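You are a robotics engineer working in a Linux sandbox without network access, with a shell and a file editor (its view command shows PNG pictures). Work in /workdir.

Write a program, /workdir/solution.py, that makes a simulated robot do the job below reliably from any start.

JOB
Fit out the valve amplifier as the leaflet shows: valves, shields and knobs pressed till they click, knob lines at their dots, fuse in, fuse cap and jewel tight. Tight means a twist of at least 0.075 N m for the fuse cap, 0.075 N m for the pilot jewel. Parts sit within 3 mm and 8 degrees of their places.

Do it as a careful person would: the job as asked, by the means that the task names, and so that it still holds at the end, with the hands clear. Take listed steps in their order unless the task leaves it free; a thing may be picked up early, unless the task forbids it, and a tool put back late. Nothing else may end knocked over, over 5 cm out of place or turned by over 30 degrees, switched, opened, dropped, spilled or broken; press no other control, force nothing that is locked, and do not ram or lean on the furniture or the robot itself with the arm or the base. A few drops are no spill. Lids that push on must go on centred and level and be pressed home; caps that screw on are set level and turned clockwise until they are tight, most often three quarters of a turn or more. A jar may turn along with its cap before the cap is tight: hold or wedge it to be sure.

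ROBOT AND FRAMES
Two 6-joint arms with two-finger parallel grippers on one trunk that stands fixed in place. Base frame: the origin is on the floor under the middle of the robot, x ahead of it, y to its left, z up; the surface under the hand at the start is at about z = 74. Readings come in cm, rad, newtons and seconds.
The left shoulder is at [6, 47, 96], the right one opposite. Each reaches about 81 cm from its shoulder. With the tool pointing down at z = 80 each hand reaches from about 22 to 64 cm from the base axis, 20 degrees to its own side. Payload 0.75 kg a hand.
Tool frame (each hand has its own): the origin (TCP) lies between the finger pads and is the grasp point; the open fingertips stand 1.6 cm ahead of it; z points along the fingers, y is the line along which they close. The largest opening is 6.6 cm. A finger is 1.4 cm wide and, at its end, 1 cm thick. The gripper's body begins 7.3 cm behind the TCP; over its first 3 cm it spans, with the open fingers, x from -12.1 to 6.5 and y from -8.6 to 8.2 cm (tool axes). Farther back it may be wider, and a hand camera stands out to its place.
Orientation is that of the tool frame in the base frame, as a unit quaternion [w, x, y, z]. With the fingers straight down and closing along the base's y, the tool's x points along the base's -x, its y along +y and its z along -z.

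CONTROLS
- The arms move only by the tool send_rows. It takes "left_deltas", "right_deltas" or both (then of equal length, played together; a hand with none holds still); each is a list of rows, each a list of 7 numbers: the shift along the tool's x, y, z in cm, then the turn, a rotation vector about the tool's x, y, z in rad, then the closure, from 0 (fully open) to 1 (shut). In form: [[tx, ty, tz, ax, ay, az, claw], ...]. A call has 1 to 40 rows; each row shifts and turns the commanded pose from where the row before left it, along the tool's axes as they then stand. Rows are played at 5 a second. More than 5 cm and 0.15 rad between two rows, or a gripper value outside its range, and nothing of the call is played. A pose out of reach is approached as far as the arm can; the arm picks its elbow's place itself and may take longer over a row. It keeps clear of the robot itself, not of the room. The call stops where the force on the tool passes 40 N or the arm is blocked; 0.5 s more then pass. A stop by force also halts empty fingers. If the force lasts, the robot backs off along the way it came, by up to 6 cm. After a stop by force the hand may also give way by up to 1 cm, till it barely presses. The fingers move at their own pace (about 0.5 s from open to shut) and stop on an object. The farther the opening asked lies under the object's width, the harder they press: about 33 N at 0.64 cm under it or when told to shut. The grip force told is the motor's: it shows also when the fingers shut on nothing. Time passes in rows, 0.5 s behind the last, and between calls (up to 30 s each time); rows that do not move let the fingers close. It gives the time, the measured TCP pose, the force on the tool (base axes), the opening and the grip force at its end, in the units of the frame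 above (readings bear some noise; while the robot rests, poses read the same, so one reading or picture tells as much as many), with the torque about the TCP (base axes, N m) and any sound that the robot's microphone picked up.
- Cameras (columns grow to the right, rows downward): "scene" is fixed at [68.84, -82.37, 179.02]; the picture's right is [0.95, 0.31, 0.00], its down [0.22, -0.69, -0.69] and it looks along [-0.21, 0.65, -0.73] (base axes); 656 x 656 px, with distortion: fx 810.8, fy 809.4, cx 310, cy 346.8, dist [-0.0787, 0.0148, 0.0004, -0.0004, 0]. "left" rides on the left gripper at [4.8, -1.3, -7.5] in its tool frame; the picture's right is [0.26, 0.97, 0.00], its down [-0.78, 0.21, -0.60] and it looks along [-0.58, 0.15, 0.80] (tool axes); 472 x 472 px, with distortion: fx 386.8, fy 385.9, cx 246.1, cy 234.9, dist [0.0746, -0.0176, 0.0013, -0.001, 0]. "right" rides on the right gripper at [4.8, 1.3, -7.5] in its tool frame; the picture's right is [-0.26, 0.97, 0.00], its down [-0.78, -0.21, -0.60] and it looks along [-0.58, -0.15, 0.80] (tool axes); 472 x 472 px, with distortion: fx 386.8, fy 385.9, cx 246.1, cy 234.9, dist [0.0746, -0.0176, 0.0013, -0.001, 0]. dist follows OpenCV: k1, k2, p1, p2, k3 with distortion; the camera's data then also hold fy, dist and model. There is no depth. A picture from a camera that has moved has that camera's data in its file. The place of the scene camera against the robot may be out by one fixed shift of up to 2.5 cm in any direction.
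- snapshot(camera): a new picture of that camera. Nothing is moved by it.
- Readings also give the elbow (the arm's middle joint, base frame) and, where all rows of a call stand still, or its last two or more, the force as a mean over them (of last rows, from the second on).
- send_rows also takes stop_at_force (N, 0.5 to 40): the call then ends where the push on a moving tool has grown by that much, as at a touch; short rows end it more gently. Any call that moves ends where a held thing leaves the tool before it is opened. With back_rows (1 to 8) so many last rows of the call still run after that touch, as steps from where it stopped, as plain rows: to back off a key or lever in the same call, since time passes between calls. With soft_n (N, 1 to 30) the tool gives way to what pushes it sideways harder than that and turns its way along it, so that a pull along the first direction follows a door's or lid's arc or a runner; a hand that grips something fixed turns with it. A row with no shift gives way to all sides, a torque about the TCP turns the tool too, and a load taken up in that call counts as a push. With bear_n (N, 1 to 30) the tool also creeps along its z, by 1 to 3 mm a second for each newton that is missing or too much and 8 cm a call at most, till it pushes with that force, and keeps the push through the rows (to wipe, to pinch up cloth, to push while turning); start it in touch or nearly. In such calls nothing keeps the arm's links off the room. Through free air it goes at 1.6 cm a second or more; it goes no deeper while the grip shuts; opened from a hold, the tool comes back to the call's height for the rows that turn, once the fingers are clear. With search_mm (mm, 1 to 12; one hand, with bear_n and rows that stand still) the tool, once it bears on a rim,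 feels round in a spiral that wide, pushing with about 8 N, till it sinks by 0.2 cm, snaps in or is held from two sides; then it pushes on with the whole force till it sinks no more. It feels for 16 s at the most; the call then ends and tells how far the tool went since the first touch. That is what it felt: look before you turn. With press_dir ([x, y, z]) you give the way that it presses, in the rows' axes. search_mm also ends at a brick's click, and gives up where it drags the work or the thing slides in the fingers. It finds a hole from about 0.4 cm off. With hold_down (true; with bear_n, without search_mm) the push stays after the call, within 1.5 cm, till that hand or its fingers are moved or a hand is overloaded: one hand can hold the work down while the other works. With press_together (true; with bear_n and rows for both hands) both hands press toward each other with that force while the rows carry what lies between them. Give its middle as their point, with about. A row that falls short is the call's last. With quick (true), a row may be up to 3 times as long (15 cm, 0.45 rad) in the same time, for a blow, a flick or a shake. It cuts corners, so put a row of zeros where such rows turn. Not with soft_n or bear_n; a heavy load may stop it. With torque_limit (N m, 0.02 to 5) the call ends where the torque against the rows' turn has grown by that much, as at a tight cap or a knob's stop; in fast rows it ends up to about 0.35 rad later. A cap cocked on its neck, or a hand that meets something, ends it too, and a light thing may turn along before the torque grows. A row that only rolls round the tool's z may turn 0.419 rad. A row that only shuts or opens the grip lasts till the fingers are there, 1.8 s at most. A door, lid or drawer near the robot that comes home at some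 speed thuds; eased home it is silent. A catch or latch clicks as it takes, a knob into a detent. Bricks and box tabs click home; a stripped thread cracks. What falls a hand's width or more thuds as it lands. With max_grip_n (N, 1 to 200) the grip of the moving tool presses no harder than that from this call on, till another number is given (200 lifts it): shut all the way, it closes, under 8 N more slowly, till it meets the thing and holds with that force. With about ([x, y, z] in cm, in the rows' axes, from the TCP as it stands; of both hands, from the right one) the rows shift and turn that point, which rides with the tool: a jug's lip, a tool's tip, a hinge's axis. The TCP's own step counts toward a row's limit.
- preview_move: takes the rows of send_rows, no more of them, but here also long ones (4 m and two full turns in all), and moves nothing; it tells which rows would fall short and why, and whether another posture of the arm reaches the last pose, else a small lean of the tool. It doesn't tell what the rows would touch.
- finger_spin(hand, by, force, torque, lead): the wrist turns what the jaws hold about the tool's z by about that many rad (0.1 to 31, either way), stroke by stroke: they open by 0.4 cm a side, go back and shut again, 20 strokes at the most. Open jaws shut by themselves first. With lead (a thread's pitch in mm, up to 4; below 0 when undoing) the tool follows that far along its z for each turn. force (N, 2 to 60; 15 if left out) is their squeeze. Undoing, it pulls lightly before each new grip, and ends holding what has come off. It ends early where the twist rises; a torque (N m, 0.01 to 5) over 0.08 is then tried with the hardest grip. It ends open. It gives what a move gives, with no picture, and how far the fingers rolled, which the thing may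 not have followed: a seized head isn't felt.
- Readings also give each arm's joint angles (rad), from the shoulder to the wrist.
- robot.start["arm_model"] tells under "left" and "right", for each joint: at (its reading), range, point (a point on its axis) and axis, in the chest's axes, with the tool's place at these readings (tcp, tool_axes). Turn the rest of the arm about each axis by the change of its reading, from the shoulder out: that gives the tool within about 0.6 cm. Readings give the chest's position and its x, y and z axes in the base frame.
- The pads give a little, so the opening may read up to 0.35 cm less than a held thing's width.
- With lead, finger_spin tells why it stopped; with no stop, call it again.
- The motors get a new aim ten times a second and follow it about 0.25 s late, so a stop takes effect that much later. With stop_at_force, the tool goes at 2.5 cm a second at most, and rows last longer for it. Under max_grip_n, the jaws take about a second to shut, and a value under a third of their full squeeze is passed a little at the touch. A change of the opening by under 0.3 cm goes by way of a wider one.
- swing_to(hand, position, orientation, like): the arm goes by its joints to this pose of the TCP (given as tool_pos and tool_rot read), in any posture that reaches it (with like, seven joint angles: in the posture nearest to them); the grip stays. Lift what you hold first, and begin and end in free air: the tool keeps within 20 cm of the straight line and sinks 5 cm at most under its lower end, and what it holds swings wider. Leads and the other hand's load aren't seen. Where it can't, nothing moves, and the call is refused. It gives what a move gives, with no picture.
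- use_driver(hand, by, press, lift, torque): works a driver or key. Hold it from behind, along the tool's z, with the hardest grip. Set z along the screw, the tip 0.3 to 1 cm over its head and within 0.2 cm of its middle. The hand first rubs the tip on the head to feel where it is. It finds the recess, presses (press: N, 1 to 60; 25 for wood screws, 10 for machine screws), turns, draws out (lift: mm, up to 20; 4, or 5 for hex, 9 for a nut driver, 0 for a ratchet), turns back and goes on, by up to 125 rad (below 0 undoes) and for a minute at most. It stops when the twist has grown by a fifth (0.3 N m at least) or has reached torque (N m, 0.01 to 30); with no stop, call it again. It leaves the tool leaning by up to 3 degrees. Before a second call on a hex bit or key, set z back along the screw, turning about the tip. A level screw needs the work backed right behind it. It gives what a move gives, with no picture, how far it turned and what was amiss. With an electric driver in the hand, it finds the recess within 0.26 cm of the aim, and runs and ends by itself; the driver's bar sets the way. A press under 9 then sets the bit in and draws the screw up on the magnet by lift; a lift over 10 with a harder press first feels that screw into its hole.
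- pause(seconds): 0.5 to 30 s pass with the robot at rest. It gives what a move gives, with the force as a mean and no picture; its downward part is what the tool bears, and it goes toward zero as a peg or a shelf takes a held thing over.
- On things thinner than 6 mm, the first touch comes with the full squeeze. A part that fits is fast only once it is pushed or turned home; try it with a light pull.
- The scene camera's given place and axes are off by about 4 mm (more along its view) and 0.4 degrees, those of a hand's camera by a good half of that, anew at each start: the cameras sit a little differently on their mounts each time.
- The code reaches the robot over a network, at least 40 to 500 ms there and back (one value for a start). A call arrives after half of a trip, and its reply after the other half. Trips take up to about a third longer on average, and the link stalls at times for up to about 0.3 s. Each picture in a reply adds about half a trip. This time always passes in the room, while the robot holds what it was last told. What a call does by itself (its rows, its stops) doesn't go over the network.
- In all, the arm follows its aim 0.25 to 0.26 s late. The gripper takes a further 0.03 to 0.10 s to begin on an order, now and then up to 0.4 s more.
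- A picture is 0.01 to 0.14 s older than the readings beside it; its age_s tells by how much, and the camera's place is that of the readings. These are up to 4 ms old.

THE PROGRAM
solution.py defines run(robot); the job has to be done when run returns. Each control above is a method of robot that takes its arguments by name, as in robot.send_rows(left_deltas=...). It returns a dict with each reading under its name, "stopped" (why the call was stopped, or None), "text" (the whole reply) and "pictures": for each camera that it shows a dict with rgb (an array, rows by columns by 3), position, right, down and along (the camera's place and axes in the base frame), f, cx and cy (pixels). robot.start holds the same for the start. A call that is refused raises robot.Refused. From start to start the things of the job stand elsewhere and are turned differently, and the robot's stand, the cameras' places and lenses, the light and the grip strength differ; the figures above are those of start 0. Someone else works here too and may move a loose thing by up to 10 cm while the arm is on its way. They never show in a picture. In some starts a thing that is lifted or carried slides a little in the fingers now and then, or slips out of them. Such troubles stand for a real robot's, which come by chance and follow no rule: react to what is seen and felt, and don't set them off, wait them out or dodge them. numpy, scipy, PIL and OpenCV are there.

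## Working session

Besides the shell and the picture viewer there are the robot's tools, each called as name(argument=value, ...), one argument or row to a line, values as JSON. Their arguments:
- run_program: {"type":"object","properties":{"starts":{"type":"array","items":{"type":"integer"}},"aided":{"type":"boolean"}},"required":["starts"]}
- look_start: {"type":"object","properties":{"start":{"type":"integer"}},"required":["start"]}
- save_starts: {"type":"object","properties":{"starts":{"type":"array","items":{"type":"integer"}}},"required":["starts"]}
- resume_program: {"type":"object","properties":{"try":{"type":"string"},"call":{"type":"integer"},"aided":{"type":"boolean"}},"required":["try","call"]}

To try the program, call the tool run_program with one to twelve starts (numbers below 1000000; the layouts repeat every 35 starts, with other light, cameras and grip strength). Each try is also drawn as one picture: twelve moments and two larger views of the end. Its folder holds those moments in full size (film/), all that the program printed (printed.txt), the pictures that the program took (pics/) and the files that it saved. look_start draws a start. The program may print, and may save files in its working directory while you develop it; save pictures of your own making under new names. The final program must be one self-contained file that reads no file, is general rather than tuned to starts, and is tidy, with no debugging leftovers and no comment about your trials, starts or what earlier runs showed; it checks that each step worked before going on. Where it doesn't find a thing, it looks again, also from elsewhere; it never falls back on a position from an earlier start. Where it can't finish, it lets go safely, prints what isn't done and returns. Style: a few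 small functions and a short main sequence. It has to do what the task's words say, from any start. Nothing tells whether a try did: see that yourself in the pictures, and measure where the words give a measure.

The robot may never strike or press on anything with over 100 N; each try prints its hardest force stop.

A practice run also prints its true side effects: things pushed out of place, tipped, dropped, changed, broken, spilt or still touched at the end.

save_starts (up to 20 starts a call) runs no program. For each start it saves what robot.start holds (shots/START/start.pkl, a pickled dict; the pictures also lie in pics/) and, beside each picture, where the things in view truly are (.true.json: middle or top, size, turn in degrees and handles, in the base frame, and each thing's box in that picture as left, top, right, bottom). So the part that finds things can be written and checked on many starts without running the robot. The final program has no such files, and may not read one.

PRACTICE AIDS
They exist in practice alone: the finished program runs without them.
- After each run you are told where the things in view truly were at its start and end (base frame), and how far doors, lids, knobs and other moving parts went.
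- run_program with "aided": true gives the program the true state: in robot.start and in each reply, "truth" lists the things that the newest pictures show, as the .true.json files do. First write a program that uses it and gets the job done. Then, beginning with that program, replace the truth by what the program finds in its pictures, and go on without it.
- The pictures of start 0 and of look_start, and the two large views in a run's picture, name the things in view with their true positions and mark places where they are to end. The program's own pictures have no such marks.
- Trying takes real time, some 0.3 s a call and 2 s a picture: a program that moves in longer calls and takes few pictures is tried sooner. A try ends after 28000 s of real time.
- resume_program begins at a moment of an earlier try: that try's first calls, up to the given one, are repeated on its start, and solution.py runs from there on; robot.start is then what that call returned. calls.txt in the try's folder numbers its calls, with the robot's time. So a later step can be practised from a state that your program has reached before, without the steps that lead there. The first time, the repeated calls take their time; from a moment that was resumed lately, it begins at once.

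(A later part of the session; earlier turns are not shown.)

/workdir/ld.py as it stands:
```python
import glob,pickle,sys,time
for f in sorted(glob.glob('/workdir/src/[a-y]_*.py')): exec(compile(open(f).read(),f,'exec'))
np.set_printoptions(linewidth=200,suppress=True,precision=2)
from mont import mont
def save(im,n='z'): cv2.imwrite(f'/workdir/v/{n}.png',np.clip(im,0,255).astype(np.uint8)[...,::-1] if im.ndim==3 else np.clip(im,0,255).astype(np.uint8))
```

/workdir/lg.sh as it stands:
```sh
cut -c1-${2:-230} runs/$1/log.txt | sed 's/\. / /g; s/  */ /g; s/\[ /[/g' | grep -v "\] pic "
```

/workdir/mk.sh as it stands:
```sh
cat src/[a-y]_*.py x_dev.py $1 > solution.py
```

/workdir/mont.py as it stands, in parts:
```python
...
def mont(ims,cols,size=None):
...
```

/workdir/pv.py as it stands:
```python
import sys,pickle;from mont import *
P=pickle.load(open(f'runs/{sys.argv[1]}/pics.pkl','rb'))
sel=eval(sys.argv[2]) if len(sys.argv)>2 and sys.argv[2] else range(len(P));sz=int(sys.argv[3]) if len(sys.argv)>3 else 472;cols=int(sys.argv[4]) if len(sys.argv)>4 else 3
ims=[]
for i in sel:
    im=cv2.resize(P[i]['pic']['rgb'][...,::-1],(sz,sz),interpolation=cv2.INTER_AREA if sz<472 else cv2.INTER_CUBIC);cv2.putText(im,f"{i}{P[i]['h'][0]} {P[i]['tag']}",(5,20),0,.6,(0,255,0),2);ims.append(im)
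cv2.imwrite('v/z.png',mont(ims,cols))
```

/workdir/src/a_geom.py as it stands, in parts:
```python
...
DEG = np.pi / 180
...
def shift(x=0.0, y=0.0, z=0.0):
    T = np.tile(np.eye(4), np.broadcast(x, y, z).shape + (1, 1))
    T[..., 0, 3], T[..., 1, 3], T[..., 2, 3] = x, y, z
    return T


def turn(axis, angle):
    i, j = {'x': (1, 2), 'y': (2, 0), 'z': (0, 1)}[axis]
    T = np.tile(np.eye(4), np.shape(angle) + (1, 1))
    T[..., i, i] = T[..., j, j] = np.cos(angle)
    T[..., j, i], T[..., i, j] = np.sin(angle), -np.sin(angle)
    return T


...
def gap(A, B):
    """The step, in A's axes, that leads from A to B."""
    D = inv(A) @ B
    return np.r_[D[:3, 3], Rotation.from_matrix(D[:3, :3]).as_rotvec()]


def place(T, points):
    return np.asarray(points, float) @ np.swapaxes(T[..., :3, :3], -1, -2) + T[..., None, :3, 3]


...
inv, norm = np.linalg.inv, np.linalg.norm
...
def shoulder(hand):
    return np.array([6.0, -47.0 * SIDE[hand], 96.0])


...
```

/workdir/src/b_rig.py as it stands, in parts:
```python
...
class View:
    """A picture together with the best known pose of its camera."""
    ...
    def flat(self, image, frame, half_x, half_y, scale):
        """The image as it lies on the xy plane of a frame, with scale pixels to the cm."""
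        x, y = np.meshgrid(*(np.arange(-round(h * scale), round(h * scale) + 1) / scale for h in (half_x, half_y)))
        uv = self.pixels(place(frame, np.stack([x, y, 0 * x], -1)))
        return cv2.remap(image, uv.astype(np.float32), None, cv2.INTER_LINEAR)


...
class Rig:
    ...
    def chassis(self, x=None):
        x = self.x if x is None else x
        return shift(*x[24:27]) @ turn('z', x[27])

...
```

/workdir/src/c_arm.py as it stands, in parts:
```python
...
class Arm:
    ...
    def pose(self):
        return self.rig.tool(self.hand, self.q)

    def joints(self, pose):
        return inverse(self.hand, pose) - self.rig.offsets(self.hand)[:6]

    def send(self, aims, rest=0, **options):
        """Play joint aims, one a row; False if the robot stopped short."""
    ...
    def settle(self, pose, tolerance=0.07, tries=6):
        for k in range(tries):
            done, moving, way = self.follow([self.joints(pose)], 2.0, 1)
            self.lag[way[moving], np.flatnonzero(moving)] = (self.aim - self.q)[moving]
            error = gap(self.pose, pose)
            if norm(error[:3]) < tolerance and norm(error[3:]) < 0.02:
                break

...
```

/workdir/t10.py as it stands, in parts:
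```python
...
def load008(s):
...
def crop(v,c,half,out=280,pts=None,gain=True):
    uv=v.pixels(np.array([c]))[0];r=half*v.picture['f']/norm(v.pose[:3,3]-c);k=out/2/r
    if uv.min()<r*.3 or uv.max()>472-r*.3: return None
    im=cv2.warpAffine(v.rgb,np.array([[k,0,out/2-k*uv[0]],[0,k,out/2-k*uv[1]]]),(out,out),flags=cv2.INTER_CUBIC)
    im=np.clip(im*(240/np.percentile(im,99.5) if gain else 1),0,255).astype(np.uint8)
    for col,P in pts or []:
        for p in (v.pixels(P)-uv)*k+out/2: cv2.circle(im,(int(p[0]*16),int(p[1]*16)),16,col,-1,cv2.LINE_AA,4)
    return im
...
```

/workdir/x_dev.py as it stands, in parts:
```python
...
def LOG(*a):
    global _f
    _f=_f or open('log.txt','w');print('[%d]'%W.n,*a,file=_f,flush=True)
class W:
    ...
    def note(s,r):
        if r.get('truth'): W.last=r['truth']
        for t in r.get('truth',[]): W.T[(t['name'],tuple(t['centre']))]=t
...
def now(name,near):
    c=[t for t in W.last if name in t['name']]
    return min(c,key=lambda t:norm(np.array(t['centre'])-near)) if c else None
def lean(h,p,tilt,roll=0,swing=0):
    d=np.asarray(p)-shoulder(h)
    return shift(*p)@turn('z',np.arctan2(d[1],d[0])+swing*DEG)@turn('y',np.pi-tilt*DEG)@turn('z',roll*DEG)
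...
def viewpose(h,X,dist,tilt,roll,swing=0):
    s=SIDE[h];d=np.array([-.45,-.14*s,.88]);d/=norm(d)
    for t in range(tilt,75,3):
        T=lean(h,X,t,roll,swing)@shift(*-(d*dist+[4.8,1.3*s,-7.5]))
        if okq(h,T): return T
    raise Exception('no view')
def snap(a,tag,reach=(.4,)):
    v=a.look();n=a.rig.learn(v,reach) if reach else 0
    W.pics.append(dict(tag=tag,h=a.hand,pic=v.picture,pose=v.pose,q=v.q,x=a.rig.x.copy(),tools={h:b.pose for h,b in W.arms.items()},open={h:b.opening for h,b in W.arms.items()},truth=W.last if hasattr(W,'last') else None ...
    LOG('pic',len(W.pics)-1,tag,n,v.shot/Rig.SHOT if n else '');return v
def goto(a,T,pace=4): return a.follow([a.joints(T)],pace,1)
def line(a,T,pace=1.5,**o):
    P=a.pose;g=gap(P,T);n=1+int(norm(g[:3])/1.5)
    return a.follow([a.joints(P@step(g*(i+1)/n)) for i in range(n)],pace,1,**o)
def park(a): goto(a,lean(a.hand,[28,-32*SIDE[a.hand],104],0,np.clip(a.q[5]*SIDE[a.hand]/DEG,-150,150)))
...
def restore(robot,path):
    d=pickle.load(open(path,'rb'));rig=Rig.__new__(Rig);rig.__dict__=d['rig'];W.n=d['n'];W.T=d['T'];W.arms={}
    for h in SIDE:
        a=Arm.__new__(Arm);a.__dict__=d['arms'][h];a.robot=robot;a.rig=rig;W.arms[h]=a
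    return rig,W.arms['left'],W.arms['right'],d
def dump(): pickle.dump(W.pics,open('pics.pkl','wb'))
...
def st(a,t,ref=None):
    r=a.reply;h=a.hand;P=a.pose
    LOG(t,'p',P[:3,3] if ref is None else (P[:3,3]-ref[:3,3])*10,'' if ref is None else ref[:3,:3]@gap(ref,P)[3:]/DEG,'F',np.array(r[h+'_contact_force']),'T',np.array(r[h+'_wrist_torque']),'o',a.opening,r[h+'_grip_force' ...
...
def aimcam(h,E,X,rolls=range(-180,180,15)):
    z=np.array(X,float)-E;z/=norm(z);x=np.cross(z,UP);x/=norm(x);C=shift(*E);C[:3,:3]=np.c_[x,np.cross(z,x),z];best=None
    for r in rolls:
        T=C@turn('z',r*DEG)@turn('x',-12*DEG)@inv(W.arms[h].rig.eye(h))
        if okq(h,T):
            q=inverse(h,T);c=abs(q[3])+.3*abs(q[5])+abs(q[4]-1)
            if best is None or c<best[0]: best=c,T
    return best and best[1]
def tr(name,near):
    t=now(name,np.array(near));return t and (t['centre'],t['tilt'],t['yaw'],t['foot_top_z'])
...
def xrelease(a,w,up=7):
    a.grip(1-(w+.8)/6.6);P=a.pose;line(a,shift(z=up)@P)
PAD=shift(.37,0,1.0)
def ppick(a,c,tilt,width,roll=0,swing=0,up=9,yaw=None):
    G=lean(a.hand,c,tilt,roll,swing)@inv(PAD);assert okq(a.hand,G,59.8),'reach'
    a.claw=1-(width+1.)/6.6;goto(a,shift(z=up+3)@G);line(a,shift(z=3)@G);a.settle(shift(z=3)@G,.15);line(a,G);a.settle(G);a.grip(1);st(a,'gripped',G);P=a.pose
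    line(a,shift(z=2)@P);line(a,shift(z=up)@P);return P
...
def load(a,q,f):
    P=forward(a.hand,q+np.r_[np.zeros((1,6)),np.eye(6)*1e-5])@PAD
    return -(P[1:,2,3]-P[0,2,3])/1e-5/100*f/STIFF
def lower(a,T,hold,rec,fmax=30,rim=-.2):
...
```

View /workdir/v/z.png

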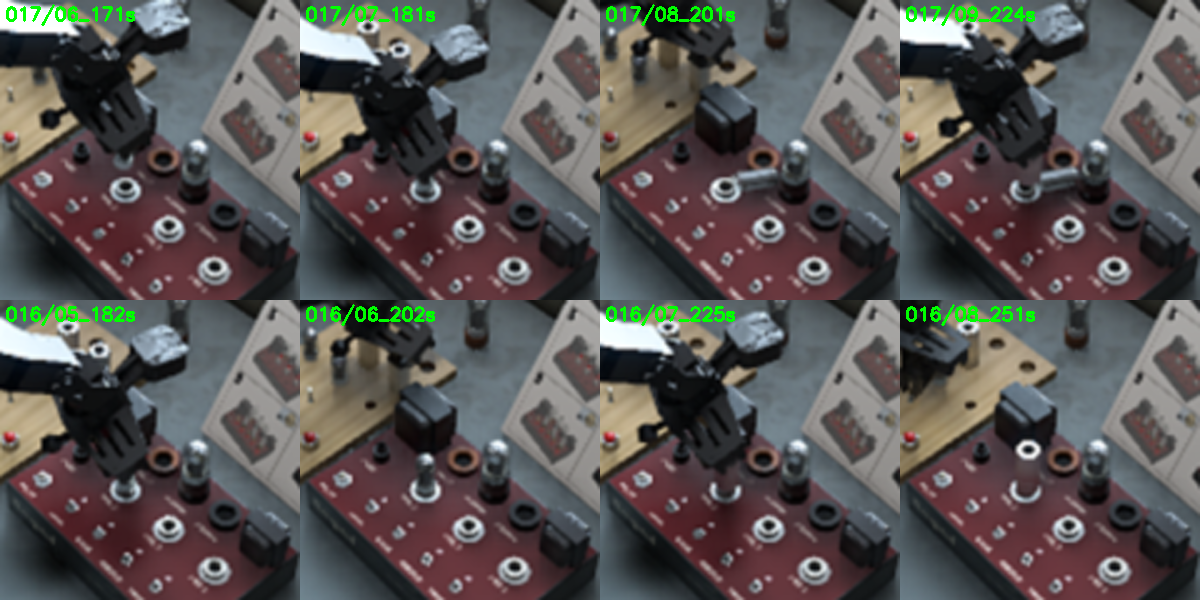

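```bash
cd /workdir && cat >> x_dev.py <<'E'
def xfetch(R,name,near,below,tilt,w,pad=None,roll=0):
    global PAD
    goto(R,lean('right',[44,-10,96],tilt));snap(R,'pre',None)
    t=now(name,np.array(near))
    if not(t and norm(np.array(t['centre'])-near)<1):
        goto(R,viewpose('right',np.array(near),14,tilt,roll));snap(R,'pre2',None);t=now(name,np.array(near))
    c=np.array(t['centre']);foot,top=t['foot_top_z'];LOG(name,c,foot,top,t['size'])
    old=PAD;PAD=PAD if pad is None else pad
    P=ppick(R,[c[0],c[1],top-below],tilt,w,roll);PAD=old
    return inv(P)@shift(c[0],c[1],foot),c,top-foot
def xabove(R,name,hold,c,H,S,up=.4,yaw=None):
    d=S-shoulder('right');e=c-shoulder('right')
    F=shift(*S)@turn('z',np.arctan2(d[1],d[0])-np.arctan2(e[1],e[0]) if yaw is None else yaw);T=F@inv(hold)
    goto(R,shift(z=up+3)@T);line(R,shift(z=up)@T);snap(R,'above')
    t=now(name,S+[0,0,up+H/2]);mine=(R.pose@hold@shift(z=H/2))[:3,3];LOG('truth',t and (t['centre'],t['tilt']),'mine',mine)
    if t and norm(mine-t['centre'])<.6: hold=inv(R.pose)@shift(*(t['centre']-mine))@R.pose@hold;T=F@inv(hold)
    R.settle(shift(z=up)@T,.06,8);st(R,'above',T);return T,hold
E
cat > e13.py <<'E'
def run(robot):
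    robot=W(robot);rig,L,R,d=restore(robot,'/workdir/runs/009_start1/a.ck');rec=[]
    try:
        C=lambda x,y,z=0:place(rig.chassis(),[[x,y,z]])[0]
        hold,c,H=xfetch(R,'preamp',[47,-3.7,77.6],1.6,24,2.1);S=C(-4.2,.2,.97)
        for k in range(3):
            T,hold=xabove(R,'preamp',hold,c,H,S);lower(R,T,hold,rec)
            if (R.pose@hold)[2,3]<80.2: break
        snap(R,'in');LOG(tr('preamp',S),S);xrelease(R,2.1)
        hold,c,H=xfetch(R,'shield',[50.3,-.3,78.7],1.,26,2.7);S=C(-4.2,.2,.97)
        T,hold=xabove(R,'shield',hold,c,H,S,5.5);line(R,shift(z=2)@T)
        for off,fmax in (((0,0),6),((-.15,0),6),((-.1,.15),6),((-.1,-.15),6),((-.15,0),24)):
            G=shift(*off)@T;line(R,shift(z=1)@G);line(R,shift(z=.4)@G);LOG('off',off)
            lower(R,G,hold,rec,fmax,9);snap(R,'in',None);LOG(tr('shield',S+[0,0,3]),tr('preamp',S+[0,0,2]),S)
            if (R.pose@hold)[2,3]<80.3: break
        if fmax<10: lower(R,G,hold,rec,24,9);snap(R,'in',None);LOG(tr('shield',S+[0,0,3]),tr('preamp',S+[0,0,2]),S)
        xrelease(R,2.7)
        for name,near,site in (('jewel',[40.2,-10.5,76.6],(-11.2,-5.75,1.5)),('fuse cap',[35.6,.9,76.7],(-11,-.4,2.15))):
            for r in (0,90): goto(R,viewpose('right',np.array(near),11,35 if r else 5,r));snap(R,name,None)
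            hold,c,H=xfetch(R,name,near,.9,0,2.1,shift(0.1,0,1.));S=C(*site)
            T=lean('right',[42,-10,95],0,-60);goto(R,T);X=(T@hold)[:3,3]
            V=aimcam('left',X+[2,14,-3],X+[0,0,1])
            if V is not None: goto(L,V);snap(L,'obs',None);park(L)
            T,hold=xabove(R,name,hold,c,H,S,.5);lower(R,T,hold,rec,3,9);snap(R,'on',None);LOG(tr(name,S),S)
            for k in range(4):
                r=robot.finger_spin(hand='right',by=3.2,torque=.1,lead=1.);R.note(r);R.aim=R.q;LOG(r['text'][:400]);st(R,'spun',T);snap(R,'spun',None);LOG(tr(name,S))
            R.claw=1-3.1/6.6;xrelease(R,2.3)
    finally: dump()
E
sh mk.sh e13.py
```

```text
(no output)
```

resume_program(
  try="009_start1",
  call=65,
  aided=true,
)

```text
start 1: the program crashed; ended at 239 s after 129 calls; force stops 1, the hardest at 40 N; side effects: none; picture: runs/018_start1/film.png
truly, at the start (base frame, cm): amplifier chassis middle [56.4, -23.4, 79.7], turned -48.0 degrees; glass fuse middle [39.6, -3.1, 76.0], turned -45.0 degrees; rectifier valve middle [59.9, 8.2, 78.6], turned -65.0 degrees; power valve middle [41.8, 23.2, 77.9], turned 86.0 degrees; power valve middle [49.8, 7.1, 78.4], turned -45.0 degrees; preamp valve middle [39.0, 4.2, 77.6], turned -45.0 degrees; valve shield middle [36.6, 15.6, 77.1], turned -166.0 degrees; preamp valve middle [43.0, 0.3, 77.6], turned -45.0 degrees; valve shield middle [46.4, 3.7, 78.7], turned -45.0 degrees; preamp valve middle [47.0, -3.7, 77.6], turned -45.0 degrees; valve shield middle [50.3, -0.3, 78.7], turned -45.0 degrees; pointer knob middle [26.4, -9.4, 75.0], turned 122.0 degrees; pointer knob middle [32.8, -9.9, 76.4], turned -45.0 degrees; pointer knob middle [36.8, -13.9, 76.4], turned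 -45.0 degrees; pointer knob middle [32.2, -2.5, 76.4], turned -45.0 degrees; pointer knob middle [36.2, -6.5, 76.4], turned -45.0 degrees
truly, at the end (base frame, cm): amplifier chassis middle [56.4, -23.4, 79.7], turned -48.0 degrees; rectifier valve middle [59.9, 8.2, 78.6], turned -65.0 degrees; power valve middle [41.8, 23.2, 77.9], turned 86.0 degrees; power valve middle [49.7, 7.0, 78.4], turned -45.0 degrees; valve shield middle [36.6, 15.6, 77.1], turned -166.0 degrees; preamp valve middle [42.9, 0.2, 77.6], turned -45.0 degrees; valve shield middle [46.3, 3.6, 78.7], turned -45.0 degrees; preamp valve middle [56.9, -23.4, 80.7], turned 123.0 degrees; valve shield middle [53.7, -20.1, 82.9], turned -64.0 degrees; pointer knob middle [26.4, -9.4, 75.0], turned 122.0 degrees; pointer knob middle [32.7, -10.0, 76.4], turned -45.0 degrees; pointer knob middle [36.7, -13.9, 76.4], turned -45.0 degrees; pointer knob middle [32.2, -2.6, 76.4], turned -45.0 degrees; pointer knob middle [36.1, -6.6, 76.4], turned -45.0 degrees; pilot jewel middle [40.1, -10.5, 76.6], turned -45.0 degrees; valve rack middle [41.2, -1.5, 74.8], turned -45.0 degrees
Traceback (most recent call last):
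  File "solution.py", line 535, in run
    for r in (0,90): goto(R,viewpose('right',np.array(near),11,35 if r else 5,r));snap(R,name,None)
                            ~~~~~~~~^^^^^^^^^^^^^^^^^^^^^^^^^^^^^^^^^^^^^^^^^^^^
  File "solution.py", line 425, in viewpose
    raise Exception('no view')
Exception: no view
```

```bash
cd /workdir && sh lg.sh 018_start1 330
```

```text
[67] preamp [47 -3.7 77.6] 74.9 80.4 [2.1, 2.1, 5.5]
[81] gripped p [-1.66 0.15 -0.49] [-0.16 0.19 0.18] F [-2.8 -1.8 4.3] T [-0.16 0.36 0.03] o 1.95 33.4 lag [-2 3 5 8 -9 -6.]
[86] truth ([53.5, -20.2, 83.9], 11) mine [53.77 -20.09 84.17]
[94] above p [-0.04 0 4.02] [0.05 -0.17 0.05] F [-4.6 -3.1 2.2] T [-0.03 0.18 -0.07] o 1.94 33.0 lag [1 5 -4 -2 2 1.]
[95] f 0 [-1 -0 1.7] rot [-0.1 0.3 -0.1] F [-10 -6 2.] lag [-1 6 -1 1 -4 -3.] 
[96] f 0 [-1.4 0.1 0.3] rot [-0.1 0.4 0.1] F [-7 -4 3.] lag [-1 7 1 -3 -13 1.] 
[97] f 0 [2 1.2 0.2] rot [0.1 -0.4 0 ] F [-0 -1 4.] lag [-1 6 5 1 -6 -2.] 
[98] f 3 [-0.2 1 -1.5] rot [0.1 0.1 0.2] F [3 1 4.] lag [-1 10 9 -5 0 4.] 
[99] f 3 [-0.2 0.9 -1.6] rot [0.1 0.1 0.2] F [3 1 7.] lag [-2 12 12 -8 -5 7.] 
[100] f 6 [0.2 1 -1.9] rot [0 -0 -0.1] F [1 2 9.] lag [-3 17 17 -5 3 1.] 
[104] truth ([53.6, -20.2, 83.9], 12) mine [53.58 -20.23 83.87]
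[106] above p [-0.25 0.18 3.81] [-0.11 0.03 0.03] F [-9 -5.1 1.4] T [0.07 -0.1 -0.03] o 1.94 33.0 lag [-3 9 -7 2 0 -5.]
[107] f 0 [-0.1 -0.1 2.3] rot [-0.1 0 0 ] F [-5 -3 4.] lag [-3 10 -1 4 -6 -4.] 
[108] f 0 [0.1 -0 0.1] rot [-0.1 0 0 ] F [-6 -3 4.] lag [-3 8 0 6 -6 -5.] 
[109] f 0 [0.4 1.9 -0 ] rot [0.6 0.1 0.2] F [-1 1 4.] lag [-1 10 3 -13 -6 11.] 
[110] f 3 [0.3 -0 -1.5] rot [0.2 0.1 -0.4] F [5 2 8.] lag [-0 14 7 -9 1 0.] 
[111] f 3 [0.4 0 -1.6] rot [0 -0 -0.1] F [4 2 8.] lag [-0 16 8 -8 -1 1.] 
[112] f 6 [0.6 0.2 -1.7] rot [-0 -0.2 0.1] F [8 6 13.] lag [-1 22 12 -5 9 -0.] 
[116] truth ([53.6, -20.4, 83.5], 13) mine [53.54 -20.36 83.52]
[124] above p [-1.57 -0.16 2.29] [-0.14 0.49 0.18] F [4.4 3 -4.7] T [-0.14 0.19 -0.01] o 1.95 32.8 lag [-2 -32 -6 -7 -4 1.]
[125] f 0 [1.3 -0.4 0.7] rot [-0.1 -0.1 -0.5] F [-5 -4 4.] lag [-1 7 4 2 -13 -9.] 
[126] f 0 [2.7 0.5 0.7] rot [0.1 -0.5 -0.1] F [-1 -1 4.] lag [-1 7 5 5 -7 -9.] 
[127] f 3 [0.9 0.4 -1.8] rot [0 -0 -0.1] F [3 1 6.] lag [-1 8 11 2 1 -8.] 
[128] f 3 [1.3 0.6 -2 ] rot [0.1 -0.3 -0.1] F [7 3 9.] lag [-1 11 13 4 1 -10.] 
[129] f 6 [1.5 0.7 -2.1] rot [0.1 -0.3 0.6] F [8 5 10.] lag [0 17 18 -3 11 6.] 
[130] f 9 [1.2 0.5 -2.2] rot [0.3 -0.1 0.1] F [11 7 12.] lag [2 22 23 -9 19 9.] 
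[131] f 12 [-0.7 -0.9 -1.9] rot [-0.2 0.3 0 ] F [7 4 14.] lag [2 30 29 -7 16 8.] 
[133] ([53.7, -20.1, 83.3], 10, -70.0, [80.3, 86.2]) [53.74 -20.15 80.67]
[137] shield [50.3 -0.4 78.7] 75.6 81.8 [2.7, 2.7, 6.2]
[151] gripped p [-1.25 -0.56 -3.22] [0.17 0.35 0.07] F [3.1 3.8 5 ] T [-0.4 0.23 -0.01] o 2.62 33.4 lag [-2 -0 5 2 -0 1.]
[156] truth ([53.6, -20.2, 89.4], 1) mine [53.63 -20.25 89.39]
[163] above p [-0.07 -0.24 55.41] [0.09 -0.06 -0.17] F [-6.7 -3.3 1.3] T [-0.21 0.23 0.05] o 2.62 33.1 lag [-4 13 -6 -2 -2 4.]
[166] off (0, 0)
[167] f 0 [1.9 0.5 -0.5] rot [0.1 -0.5 0.4] F [1 0 11.] lag [4 16 8 -6 -5 8.] 
[168] f 3 [2 0.5 -0.6] rot [0.4 -0.5 -0.3] F [1 -1 9.] lag [4 22 11 -7 10 1.] 
[169] f 6 [0.7 -0.4 -0.7] rot [0.1 -0 -0.5] F [3 -0 11.] lag [4 28 16 -2 14 -10.] 
[171] ([53.8, -20.2, 83.7], 0, -63.0, [80.6, 86.8]) ([56.9, -23.4, 80.7], 90, 123.0, [79.3, 82.0]) [53.73 -20.16 80.67]
[173] off (-0.15, 0)
[174] f 0 [0.7 0.9 -2 ] rot [0.2 -0.2 -0.1] F [3 0 4.] lag [-0 12 5 -5 -4 2.] 
[175] f 0 [0.5 0.8 -6.1] rot [0.1 -0.1 0.1] F [2 1 4.] lag [-0 9 5 -7 -1 5.] 
[176] EXTRA {'heard': 'snap'}
[176] f 0 [1.2 0.7 -8.3] rot [0.2 -0.3 0 ] F [3 2 8.] lag [0 12 6 -7 -0 6.] snap
[178] ([53.7, -20.1, 82.9], 0, -62.0, [79.8, 86.0]) ([56.9, -23.4, 80.7], 90, 123.0, [79.3, 82.0]) [53.73 -20.16 80.67]
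[179] f 0 [1.2 0.8 -8.2] rot [0.1 -0.2 0.2] F [-9 -4 5.] lag [1 15 4 -4 3 7.] 
[180] f 3 [1 0.7 -8.2] rot [0.1 -0.1 0.2] F [-3 -2 6.] lag [1 19 12 -7 9 11.] 
[181] f 6 [1 0.5 -8.3] rot [0 -0.1 -0.1] F [10 5 11.] lag [1 24 18 -5 17 6.] 
[182] f 9 [1.2 0.5 -8.3] rot [-0.1 -0.2 -0.1] F [16 9 14.] lag [-1 29 24 1 26 -0.] 
[183] f 12 [1 0.4 -8.3] rot [0 -0.2 0 ] F [17 8 14.] lag [-0 35 29 -1 35 2.] 
[184] f 15 [0.7 0.3 -8.3] rot [0.1 -0.1 0.2] F [24 12 15.] lag [1 40 34 -6 42 9.] 
[185] f 18 [-1.4 -1 -9.5] rot [-0.2 0.4 0 ] F [23 14 15.] lag [1 45 40 -6 40 7.] 
[186] f 18 [-1.6 -1.1 -9.7] rot [-0.2 0.4 0 ] F [16 9 17.] lag [1 47 42 -6 31 7.] 
[187] f 21 [-1.8 -1.3 -10.2] rot [-0.3 0.4 0.1] F [21 12 21.] lag [2 54 46 -8 32 11.] 
[188] STOP stopped in row 2 (right hand): the force on the tool passed its limit at 40 N (the readings are from after the stop); the commanded pose is now the measured one
[188] f 24 [-26.7 -15.4 -48.4] rot [-3.2 5.9 0.1] F [-1 -0 -7.] lag [0 0 0 0 0 0.] 
[190] ([53.7, -20.1, 82.9], 0, -64.0, [79.8, 86.0]) ([56.9, -23.4, 80.7], 90, 123.0, [79.3, 82.0]) [53.73 -20.16 80.67]
```

```bash
cd /workdir && cat >> x_dev.py <<'E'
def lower2(a,T,hold,fmax=18,deep=-.25):
    foot=lambda:(a.pose@hold)[:3,3]-(T@hold)[:3,3]
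    f=0;base=a.lag[1]*[0,1,0,0,0,0]+(a.aim-a.q)*[1,0,1,1,1,1]*.5;extra=np.zeros(6);h=a.hand
    for k in range(30):
        z=(a.pose@PAD)[2,3];dz=z-(T@PAD)[2,3]
        if foot()[2]>0 : extra+=.6*(a.joints(shift(z=dz)@T)-a.q)
        q=a.joints(shift(z=dz-.25)@T)
        a.send([q+base+extra+load(a,q,f)],1);r=a.reply
        LOG(' f',f,(foot()*10).round(1),'rot',(T[:3,:3]@gap(T,a.pose)[3:]/DEG).round(1),'F',np.array(r[h+'_contact_force']).round(),'lag',((a.aim-a.q)*1e3).round(0),r.get('heard',''))
        if r.get('heard') or r['stopped']: break
        if z-(a.pose@PAD)[2,3]<.1: f+=3
        if f>fmax or (f>6 and foot()[2]>deep): break
    a.send([a.q+base],1)
def attempt(f,*a):
    try: f(*a)
    except Exception as e:
        import traceback;LOG('EXC',traceback.format_exc()[-300:])
E
cat > e13.py <<'E'
def run(robot):
    robot=W(robot);rig,L,R,d=restore(robot,'/workdir/runs/009_start1/a.ck');rec=[]
    C=lambda x,y,z=0:place(rig.chassis(),[[x,y,z]])[0]
    def look(near,name):
        for t,r in ((5,0),(40,0),(30,60)):
            try: goto(R,viewpose('right',np.array(near),12,t,r));snap(R,name,None)
            except Exception: pass
    def screw(name,near,site):
        look(near,name)
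        hold,c,H=xfetch(R,name,near,.9,0,2.1,shift(0.1,0,1.));S=C(*site)
        T=lean('right',[42,-10,95],0,-60);goto(R,T);X=(T@hold)[:3,3]
        V=aimcam('left',X+[2,15,-4],X+[0,0,1])
        if V is not None: goto(L,V);snap(L,'obs',None);park(L)
        T,hold=xabove(R,name,hold,c,H,S,.5);lower2(R,T,hold,3,9);snap(R,'on',None);LOG(tr(name,S),S)
        for k in range(4):
            r=robot.finger_spin(hand='right',by=3.2,torque=.1,lead=1.);R.note(r);R.aim=R.q;LOG(r['text'][:300]);st(R,'spun',T);snap(R,'spun',None);LOG(tr(name,S))
        R.claw=1-3.1/6.6;xrelease(R,2.3)
    def knob():
        hold,c,H=xfetch(R,'knob',[36.2,-6.5,76.4],.65,0,2.1);S=C(-1.7,-5.8,1.1)
        T,hold=xabove(R,'knob',hold,c,H,S,.4,(-3+40)*DEG);lower2(R,T,hold,9);snap(R,'on',None);LOG(tr('knob',S),S)
        A=R.pose@hold
        for k in range(4):
            R.send([R.aim+[0,0,0,0,0,.07]],1);st(R,'twist',T)
        snap(R,'on',None);LOG(tr('knob',S),S);R.send([R.q],1);xrelease(R,2.2)
    try:
        attempt(screw,'jewel',[40.2,-10.5,76.6],(-11.2,-5.75,1.5))
        attempt(screw,'fuse cap',[35.6,.9,76.7],(-11,-.4,2.15))
        attempt(knob)
    finally: dump()
E
sh mk.sh e13.py
```

```text
(no output)
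```

resume_program(
  try="009_start1",
  call=65,
  aided=true,
)

```text
start 1: the program ran to its end; ended at 165 s after 59 calls; force stops 0; side effects: none; picture: runs/019_start1/film.png
truly, at the start (base frame, cm): amplifier chassis middle [56.4, -23.4, 79.7], turned -48.0 degrees; glass fuse middle [39.6, -3.1, 76.0], turned -45.0 degrees; rectifier valve middle [59.9, 8.2, 78.6], turned -65.0 degrees; power valve middle [41.8, 23.2, 77.9], turned 86.0 degrees; power valve middle [49.8, 7.1, 78.4], turned -45.0 degrees; preamp valve middle [39.0, 4.2, 77.6], turned -45.0 degrees; valve shield middle [36.6, 15.6, 77.1], turned -166.0 degrees; preamp valve middle [43.0, 0.3, 77.6], turned -45.0 degrees; valve shield middle [46.4, 3.7, 78.7], turned -45.0 degrees; preamp valve middle [47.0, -3.7, 77.6], turned -45.0 degrees; valve shield middle [50.3, -0.3, 78.7], turned -45.0 degrees; pointer knob middle [26.4, -9.4, 75.0], turned 122.0 degrees; pointer knob middle [32.8, -9.9, 76.4], turned -45.0 degrees; pointer knob middle [36.8, -13.9, 76.4], turned -45.0 degrees; pointer knob middle [32.2, -2.5, 76.4], turned -45.0 degrees; pointer knob middle [36.2, -6.5, 76.4], turned -45.0 degrees
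truly, at the end (base frame, cm): amplifier chassis middle [56.4, -23.4, 79.7], turned -48.0 degrees; glass fuse middle [39.6, -3.1, 76.0], turned -45.0 degrees; rectifier valve middle [59.9, 8.2, 78.6], turned -65.0 degrees; power valve middle [41.8, 23.2, 77.9], turned 86.0 degrees; power valve middle [49.8, 7.1, 78.4], turned -45.0 degrees; valve shield middle [36.6, 15.6, 77.1], turned -166.0 degrees; preamp valve middle [43.0, 0.3, 77.6], turned -45.0 degrees; valve shield middle [46.4, 3.7, 78.7], turned -45.0 degrees; preamp valve middle [47.0, -3.7, 77.6], turned -45.0 degrees; valve shield middle [50.3, -0.3, 78.7], turned -45.0 degrees; pointer knob middle [26.4, -9.4, 75.0], turned 122.0 degrees; pointer knob middle [32.8, -9.9, 76.4], turned -45.0 degrees; pointer knob middle [36.8, -13.9, 76.4], turned -45.0 degrees; pointer knob middle [32.2, -2.5, 76.4], turned -45.0 degrees; pointer knob middle [50.9, -26.0, 80.7], turned -25.0 degrees; valve rack middle [41.3, -1.4, 74.8], turned -45.0 degrees
```

```bash
cd /workdir && sh lg.sh 019_start1 330; python pv.py 019_start1 "" 280 6
```

```text
[73] EXC r,.9,0,2.1,shift(0.1,0,1.));S=C(*site)
 ~~~~~~^^^^^^^^^^^^^^^^^^^^^^^^^^^^^^^^^^^^^^
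 File "solution.py", line 506, in xfetch
 c=np.array(t['centre']);foot,top=t['foot_top_z'];LOG(name,c,foot,top,t['size'])
 ~^^^^^^^^^^
TypeError: 'NoneType' object is not subscriptable

[81] EXC r,.9,0,2.1,shift(0.1,0,1.));S=C(*site)
 ~~~~~~^^^^^^^^^^^^^^^^^^^^^^^^^^^^^^^^^^^^^^
 File "solution.py", line 506, in xfetch
 c=np.array(t['centre']);foot,top=t['foot_top_z'];LOG(name,c,foot,top,t['size'])
 ~^^^^^^^^^^
TypeError: 'NoneType' object is not subscriptable

[83] knob [36.2 -6.5 76.4] 75.6 77.3 [2.2, 2.2, 1.7]
[95] gripped p [-0.11 -0.67 0.79] [-0.33 -0.07 -0.21] F [7.8 11 -0.1] T [0.03 0.02 -0.03] o 2.03 32.9 lag [2 -37 10 10 -2 -7.]
[100] truth ([51.1, -26.0, 82.3], 1) mine [51.07 -25.9 82.29]
[108] above p [-0.6 1.34 3.76] [0.05 0.1 0.12] F [4 1.6 -3.2] T [-0.07 0.07 0.02] o 2.03 33.0 lag [1 -35 9 -1 -3 3.]
[109] f 0 [0.7 2.5 1.7] rot [0.3 -0.1 -0.2] F [-8 -3 3.] lag [-3 3 10 -6 -1 -2.] 
[110] f 0 [-0.3 1.5 -0 ] rot [0.1 0.3 -0 ] F [-0 1 4.] lag [-4 1 16 -7 -10 -2.] 
[111] f 0 [0.2 1.1 -0.4] rot [0.1 0.1 -0 ] F [0 -0 6.] lag [-3 4 15 -6 -10 -2.] 
[112] f 3 [-0.9 0.1 -4.4] rot [-0.1 0.4 -0.1] F [0 0 4.] lag [-2 3 16 -5 -8 -2.] 
[113] f 3 [-0.8 0.1 -8.3] rot [-0.1 0.4 -0.1] F [2 1 4.] lag [-2 3 17 -5 -9 -2.] 
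[114] EXTRA {'heard': 'snap'}
[114] f 3 [-0.2 0.2 -9.8] rot [-0 0.3 -0.1] F [2 1 9.] lag [-2 7 19 -6 -12 -1.] snap
[116] ([50.9, -26.0, 80.7], 0, -9.0, [79.8, 81.5]) [50.96 -26.03 80.8 ]
[117] twist p [0.11 0.17 -9.72] [0.01 0.33 -3.92] F [-5.1 -4.1 4 ] T [-0.15 0.15 0.06] o 2.03 32.9 lag [1 5 6 -1 -2 5.]
[118] twist p [0.31 0.17 -9.72] [0.05 0.31 -7.99] F [-1.2 -0.9 2.3] T [-0.17 0.13 0.11] o 2.03 32.7 lag [1 4 6 -2 -2 5.]
[119] twist p [0.41 0.27 -9.51] [0.08 0.14 -11.89] F [-1.6 -1.6 4 ] T [-0.2 0.22 0.13] o 2.01 32.4 lag [1 6 4 -0 1 6.]
[120] twist p [0.71 0.27 -9.61] [0.11 0.12 -15.9 ] F [4.3 1.8 7.5] T [-0.21 0.28 0.05] o 2.01 33.1 lag [1 5 5 -1 1 6.]
[121] ([50.9, -26.0, 80.7], 0, -25.0, [79.8, 81.5]) [50.96 -26.03 80.8 ]
```

```bash
cd /workdir && cat > t11.py <<'E'
from t10 import *
def views(run):
    P=pickle.load(open(f'runs/{run}/pics.pkl','rb'));V=[]
    for p in P:
        v=View(p['pic'],p['pose']);v.__dict__.update(p);V.append(v)
    return V
if __name__=='__main__':
    V=views('019_start1');ims=[]
    for v in V:
        if v.tag=='jewel': ims.append(crop(v,np.array([40.2,-10.5,76.6]),2,400));print(v.pose[:3,3]-[40.2,-10.5,76.6])
        if v.tag=='fuse cap': ims.append(crop(v,np.array([35.6,.9,76.7]),2,400));print(v.pose[:3,3]-[35.6,.9,76.7])
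    V=views('016_start1')
    for i in (10,14): ims.append(cv2.resize(V[i].picture['rgb'][60:300,120:360],(400,400),interpolation=cv2.INTER_CUBIC))
    save(mont([i for i in ims if i is not None],4))
E
python t11.py
```

```text
[-5.32 -3.34 10.09]
[-7.67 -0.89  8.82]
[-4.54 -4.2   9.88]
[-7.34 -2.51  8.59]
```

View /workdir/v/z.png

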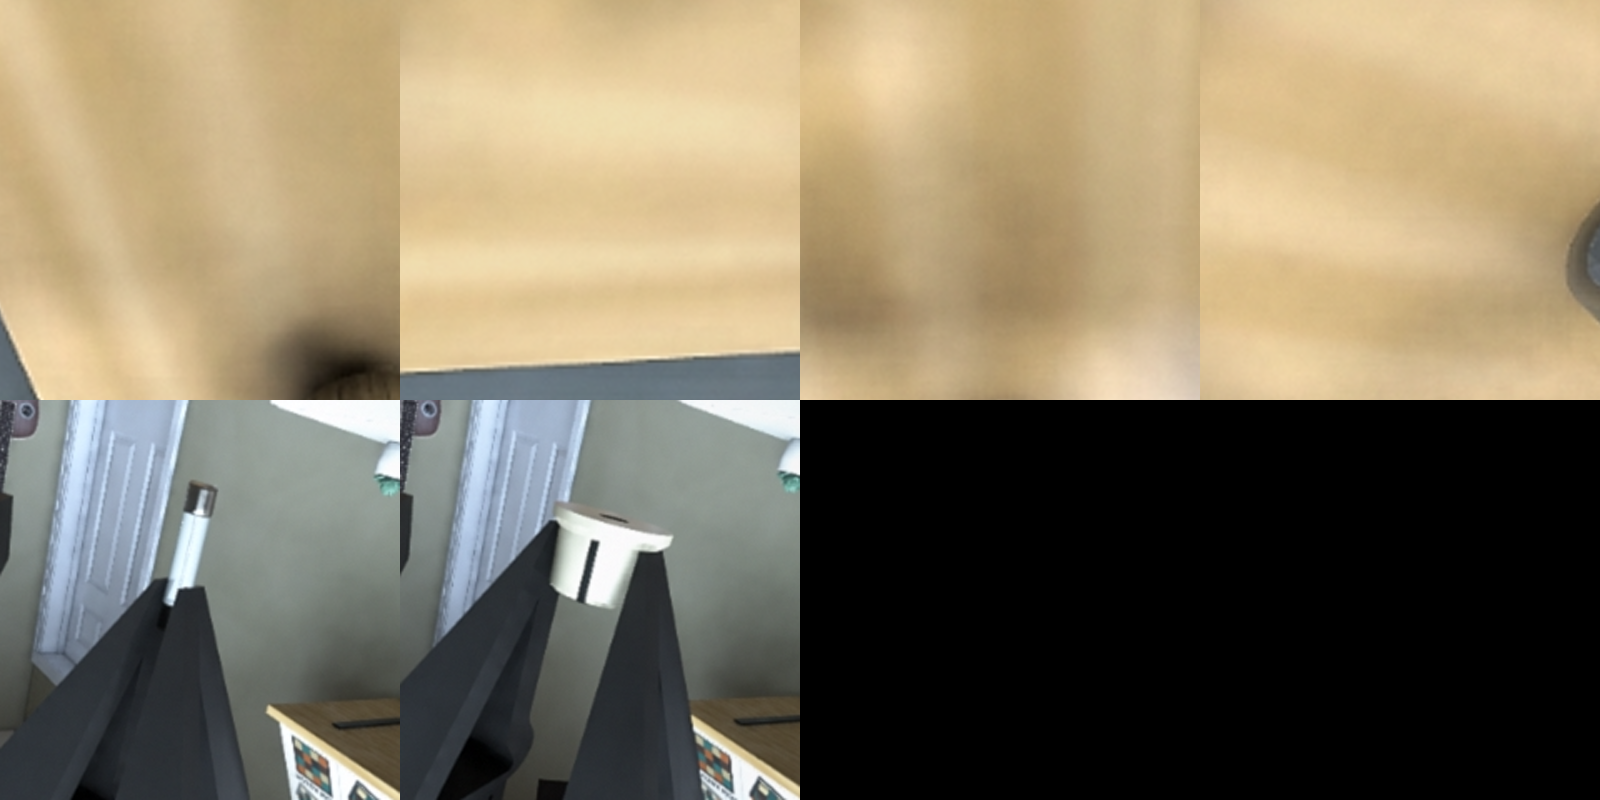

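```bash
cd /workdir && python pv.py 019_start1 "[0,1,2,3,4,5,6,7]" 350 4; grep pic runs/019_start1/log.txt | head -8
```

```text
[67] pic 0 jewel 0 
[69] pic 1 jewel 0 
[71] pic 2 pre 0 
[73] pic 3 pre2 0 
[75] pic 4 fuse cap 0 
[77] pic 5 fuse cap 0 
[79] pic 6 pre 0 
[81] pic 7 pre2 0 
```

View /workdir/v/z.png

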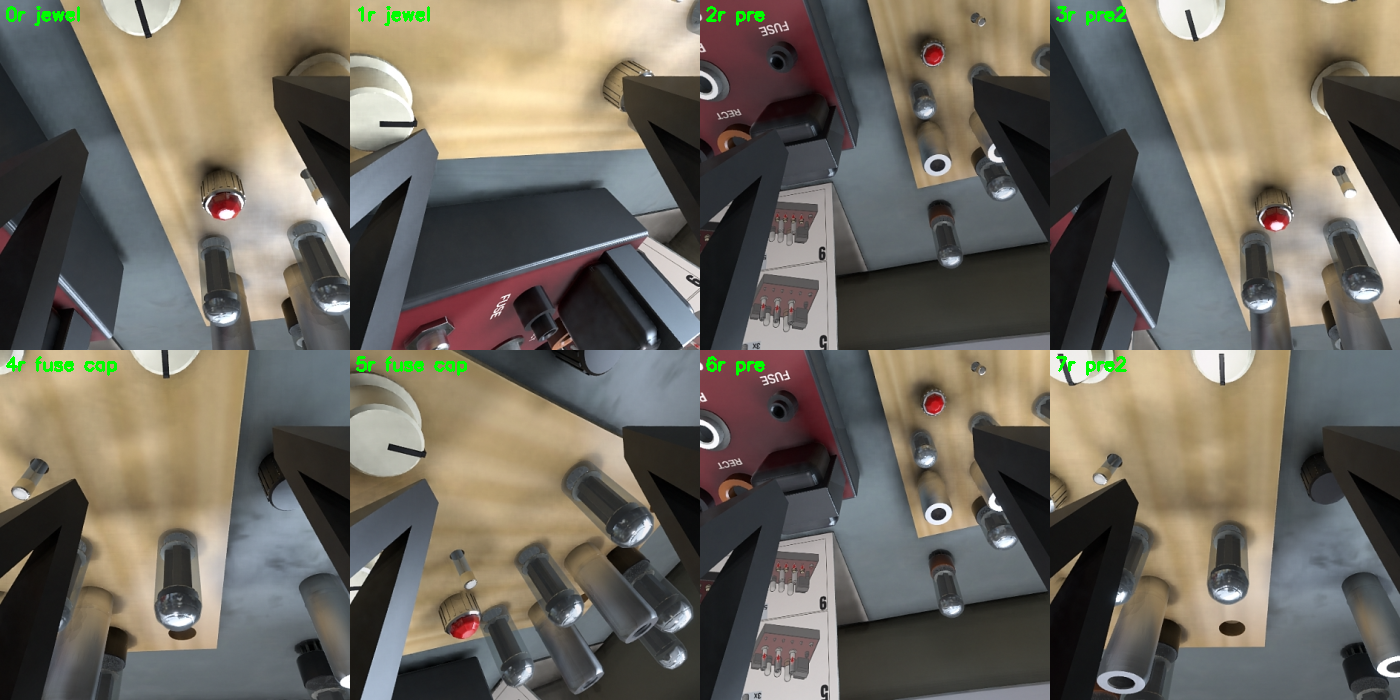

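```bash
cd /workdir && cat > t12.py <<'E'
from t11 import *
ims=[]
for run,ids in (('016_start1',(9,13)),('018_start1',(0,)),('019_start1',(0,2,4))):
    V=views(run)
    for i in ids:
        v=V[i];im=v.flat(v.rgb,shift(39.6,-3.1,75.6)@turn('z',-45*DEG),14,14,14)[::-1].copy();cv2.putText(im,run[:3]+' '+str(i),(5,20),0,.6,(0,255,0),2)
        for x in (-5.65,0,5.65):
            for y in (-9.6,-4.8,0,4.8,9.6): cv2.circle(im,(int((x+14)*14),int((14-y)*14)),2,(0,255,0),-1)
        ims.append(im)
save(mont(ims,3))
E
python t12.py
```

```text
(no output)
```

View /workdir/v/z.png

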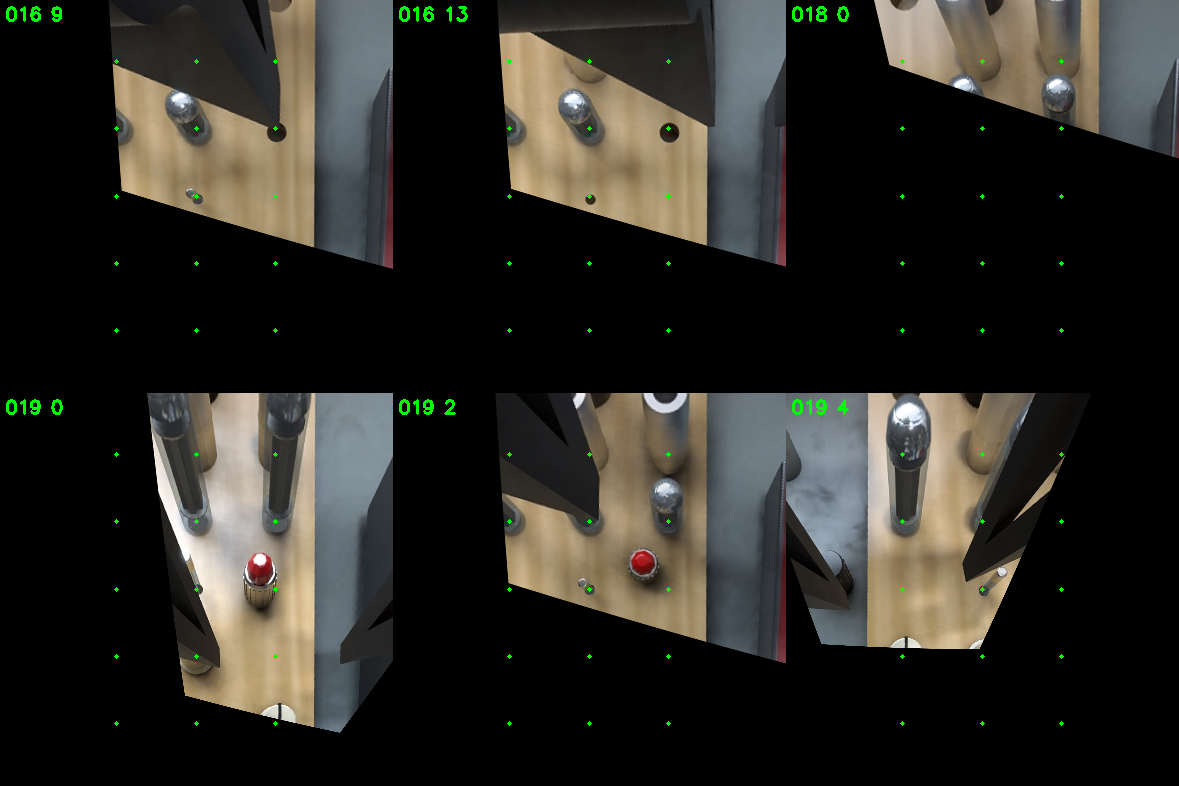

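```bash
cd /workdir && cat t9.py | head -20; cat > t13.py <<'E'
from t11 import *
def back(v,uv,z):
    p=v.picture;K=np.array([[p['f'],0,p['cx']],[0,p['fy'],p['cy']],[0,0,1]]);n=cv2.undistortPoints(np.array([[uv]],float),K,np.array(p['dist']))[0,0]
    d=v.pose[:3,:3]@[*n,1];return v.pose[:3,3]+d*(z-v.pose[2,3])/d[2]
if __name__=='__main__':
    V=views('019_start1');k=472/350;ims=[]
    J=back(V[0],(222*k,195*k),76.8);Cp=back(V[7],((1325-1050)*k,(483-350)*k),75.3);print(J,Cp)
    for i in (0,2,3,5): ims.append(crop(V[i],J,1.8,380));print(V[i].pose[:3,3]-J)
    ims.append(crop(V[7],Cp,1.8,380));print(V[7].pose[:3,3]-Cp)
    rig,V,T=load008(16)
    t=[t for t in T if 'cap' in t['name']];print(t)
    V=views('016_start1');ims.append(cv2.resize(V[14].picture['rgb'][110:200,200:290],(380,380),interpolation=cv2.INTER_CUBIC))
    ims.append(cv2.resize(V[15].picture['rgb'][40:240,140:340],(380,380),interpolation=cv2.INTER_CUBIC))
    ims.append(cv2.resize(V[11].picture['rgb'][20:220,140:340],(380,380),interpolation=cv2.INTER_CUBIC))
    save(mont([i for i in ims if i is not None],4))
E
python t13.py
```

```text
from ld import *
def side(pic,pose,foot,axis,H,S=64,hx=2.2):
    v=View(pic,pose);a=np.array(axis,float);c=np.array(foot)+a*H/2;d=pose[:3,3]-c;x=np.cross(a,d);x/=norm(x);F=shift(*(np.array(foot)+a*4.5));F[:3,:3]=np.c_[x,-a,np.cross(x,-a)]
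    print('cam h',(pose[:3,3]-foot)@a,'dist',norm(np.cross(d,a)))
    im=v.flat(v.rgb,F,hx,5.5,S);lo,hi=np.percentile(im,[1,99]);im=(255*np.clip((im-lo)/(hi-lo),0,1)**.7).astype(np.uint8);o=im.copy()
    for k in range(-4,22):
        u=int(round((k/2+hx)*S));w=int(round((10-k/2)*S));col=(255,255*(k!=0),0) if k%2==0 else (0,200,255)
        cv2.line(o,(u,0),(u,999),col);cv2.line(o,(0,w),(999,w),col)
    return cv2.addWeighted(im,.7,o,.3,0)
if __name__=='__main__':
  ims=[]
  for r,i,n in (('012',2,'power'),('012',6,'shield'),('011',2,'preamp')):
    e=pickle.load(open(f'runs/{r}_start1/pics.pkl','rb'))[i];t=max([t for t in e['truth'] if n in t['name']],key=lambda t:t['centre'][2]);H=t['size'][2]
    ims.append(side(e['pic'],e['pose'],np.array(t['centre'])-[0,0,H/2],UP,H))
  log,T,st=pickle.load(open(f'runs/008_start16/log.pkl','rb'));ch=[t for t in T if 'chassis' in t['name']][0]
  rig=Rig(st);rig.x[[24,25,27]]=*ch['centre'][:2],ch['yaw']*DEG;rig.spread[24,24]=rig.spread[25,25]=.03**2;rig.spread[27,27]=.005**2
  for i in (22,23,24,25,19,18): rig.learn(rig.view('left',log[i]['pics']['left']),(2.5,1,.4))
  for i,n in ((32,'rect'),(33,'power')):
    t=[t for t in T if n in t['name'] and t['tilt']][0];v=rig.view('left',log[i]['pics']['left']);print(t)
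    a=np.array({'rect':[np.cos(46*DEG),np.sin(46*DEG),0]}.get(n,[0,1,0]))
[42.28 -6.81 76.8 ] [33.07  5.59 75.3 ]
[-7.39 -7.02  9.89]
[-2.46 -5.22 26.4 ]
[-7.51 -6.48 12.07]
[-14.02   5.2    8.49]
[-2.01 -8.73 13.92]
[]
```

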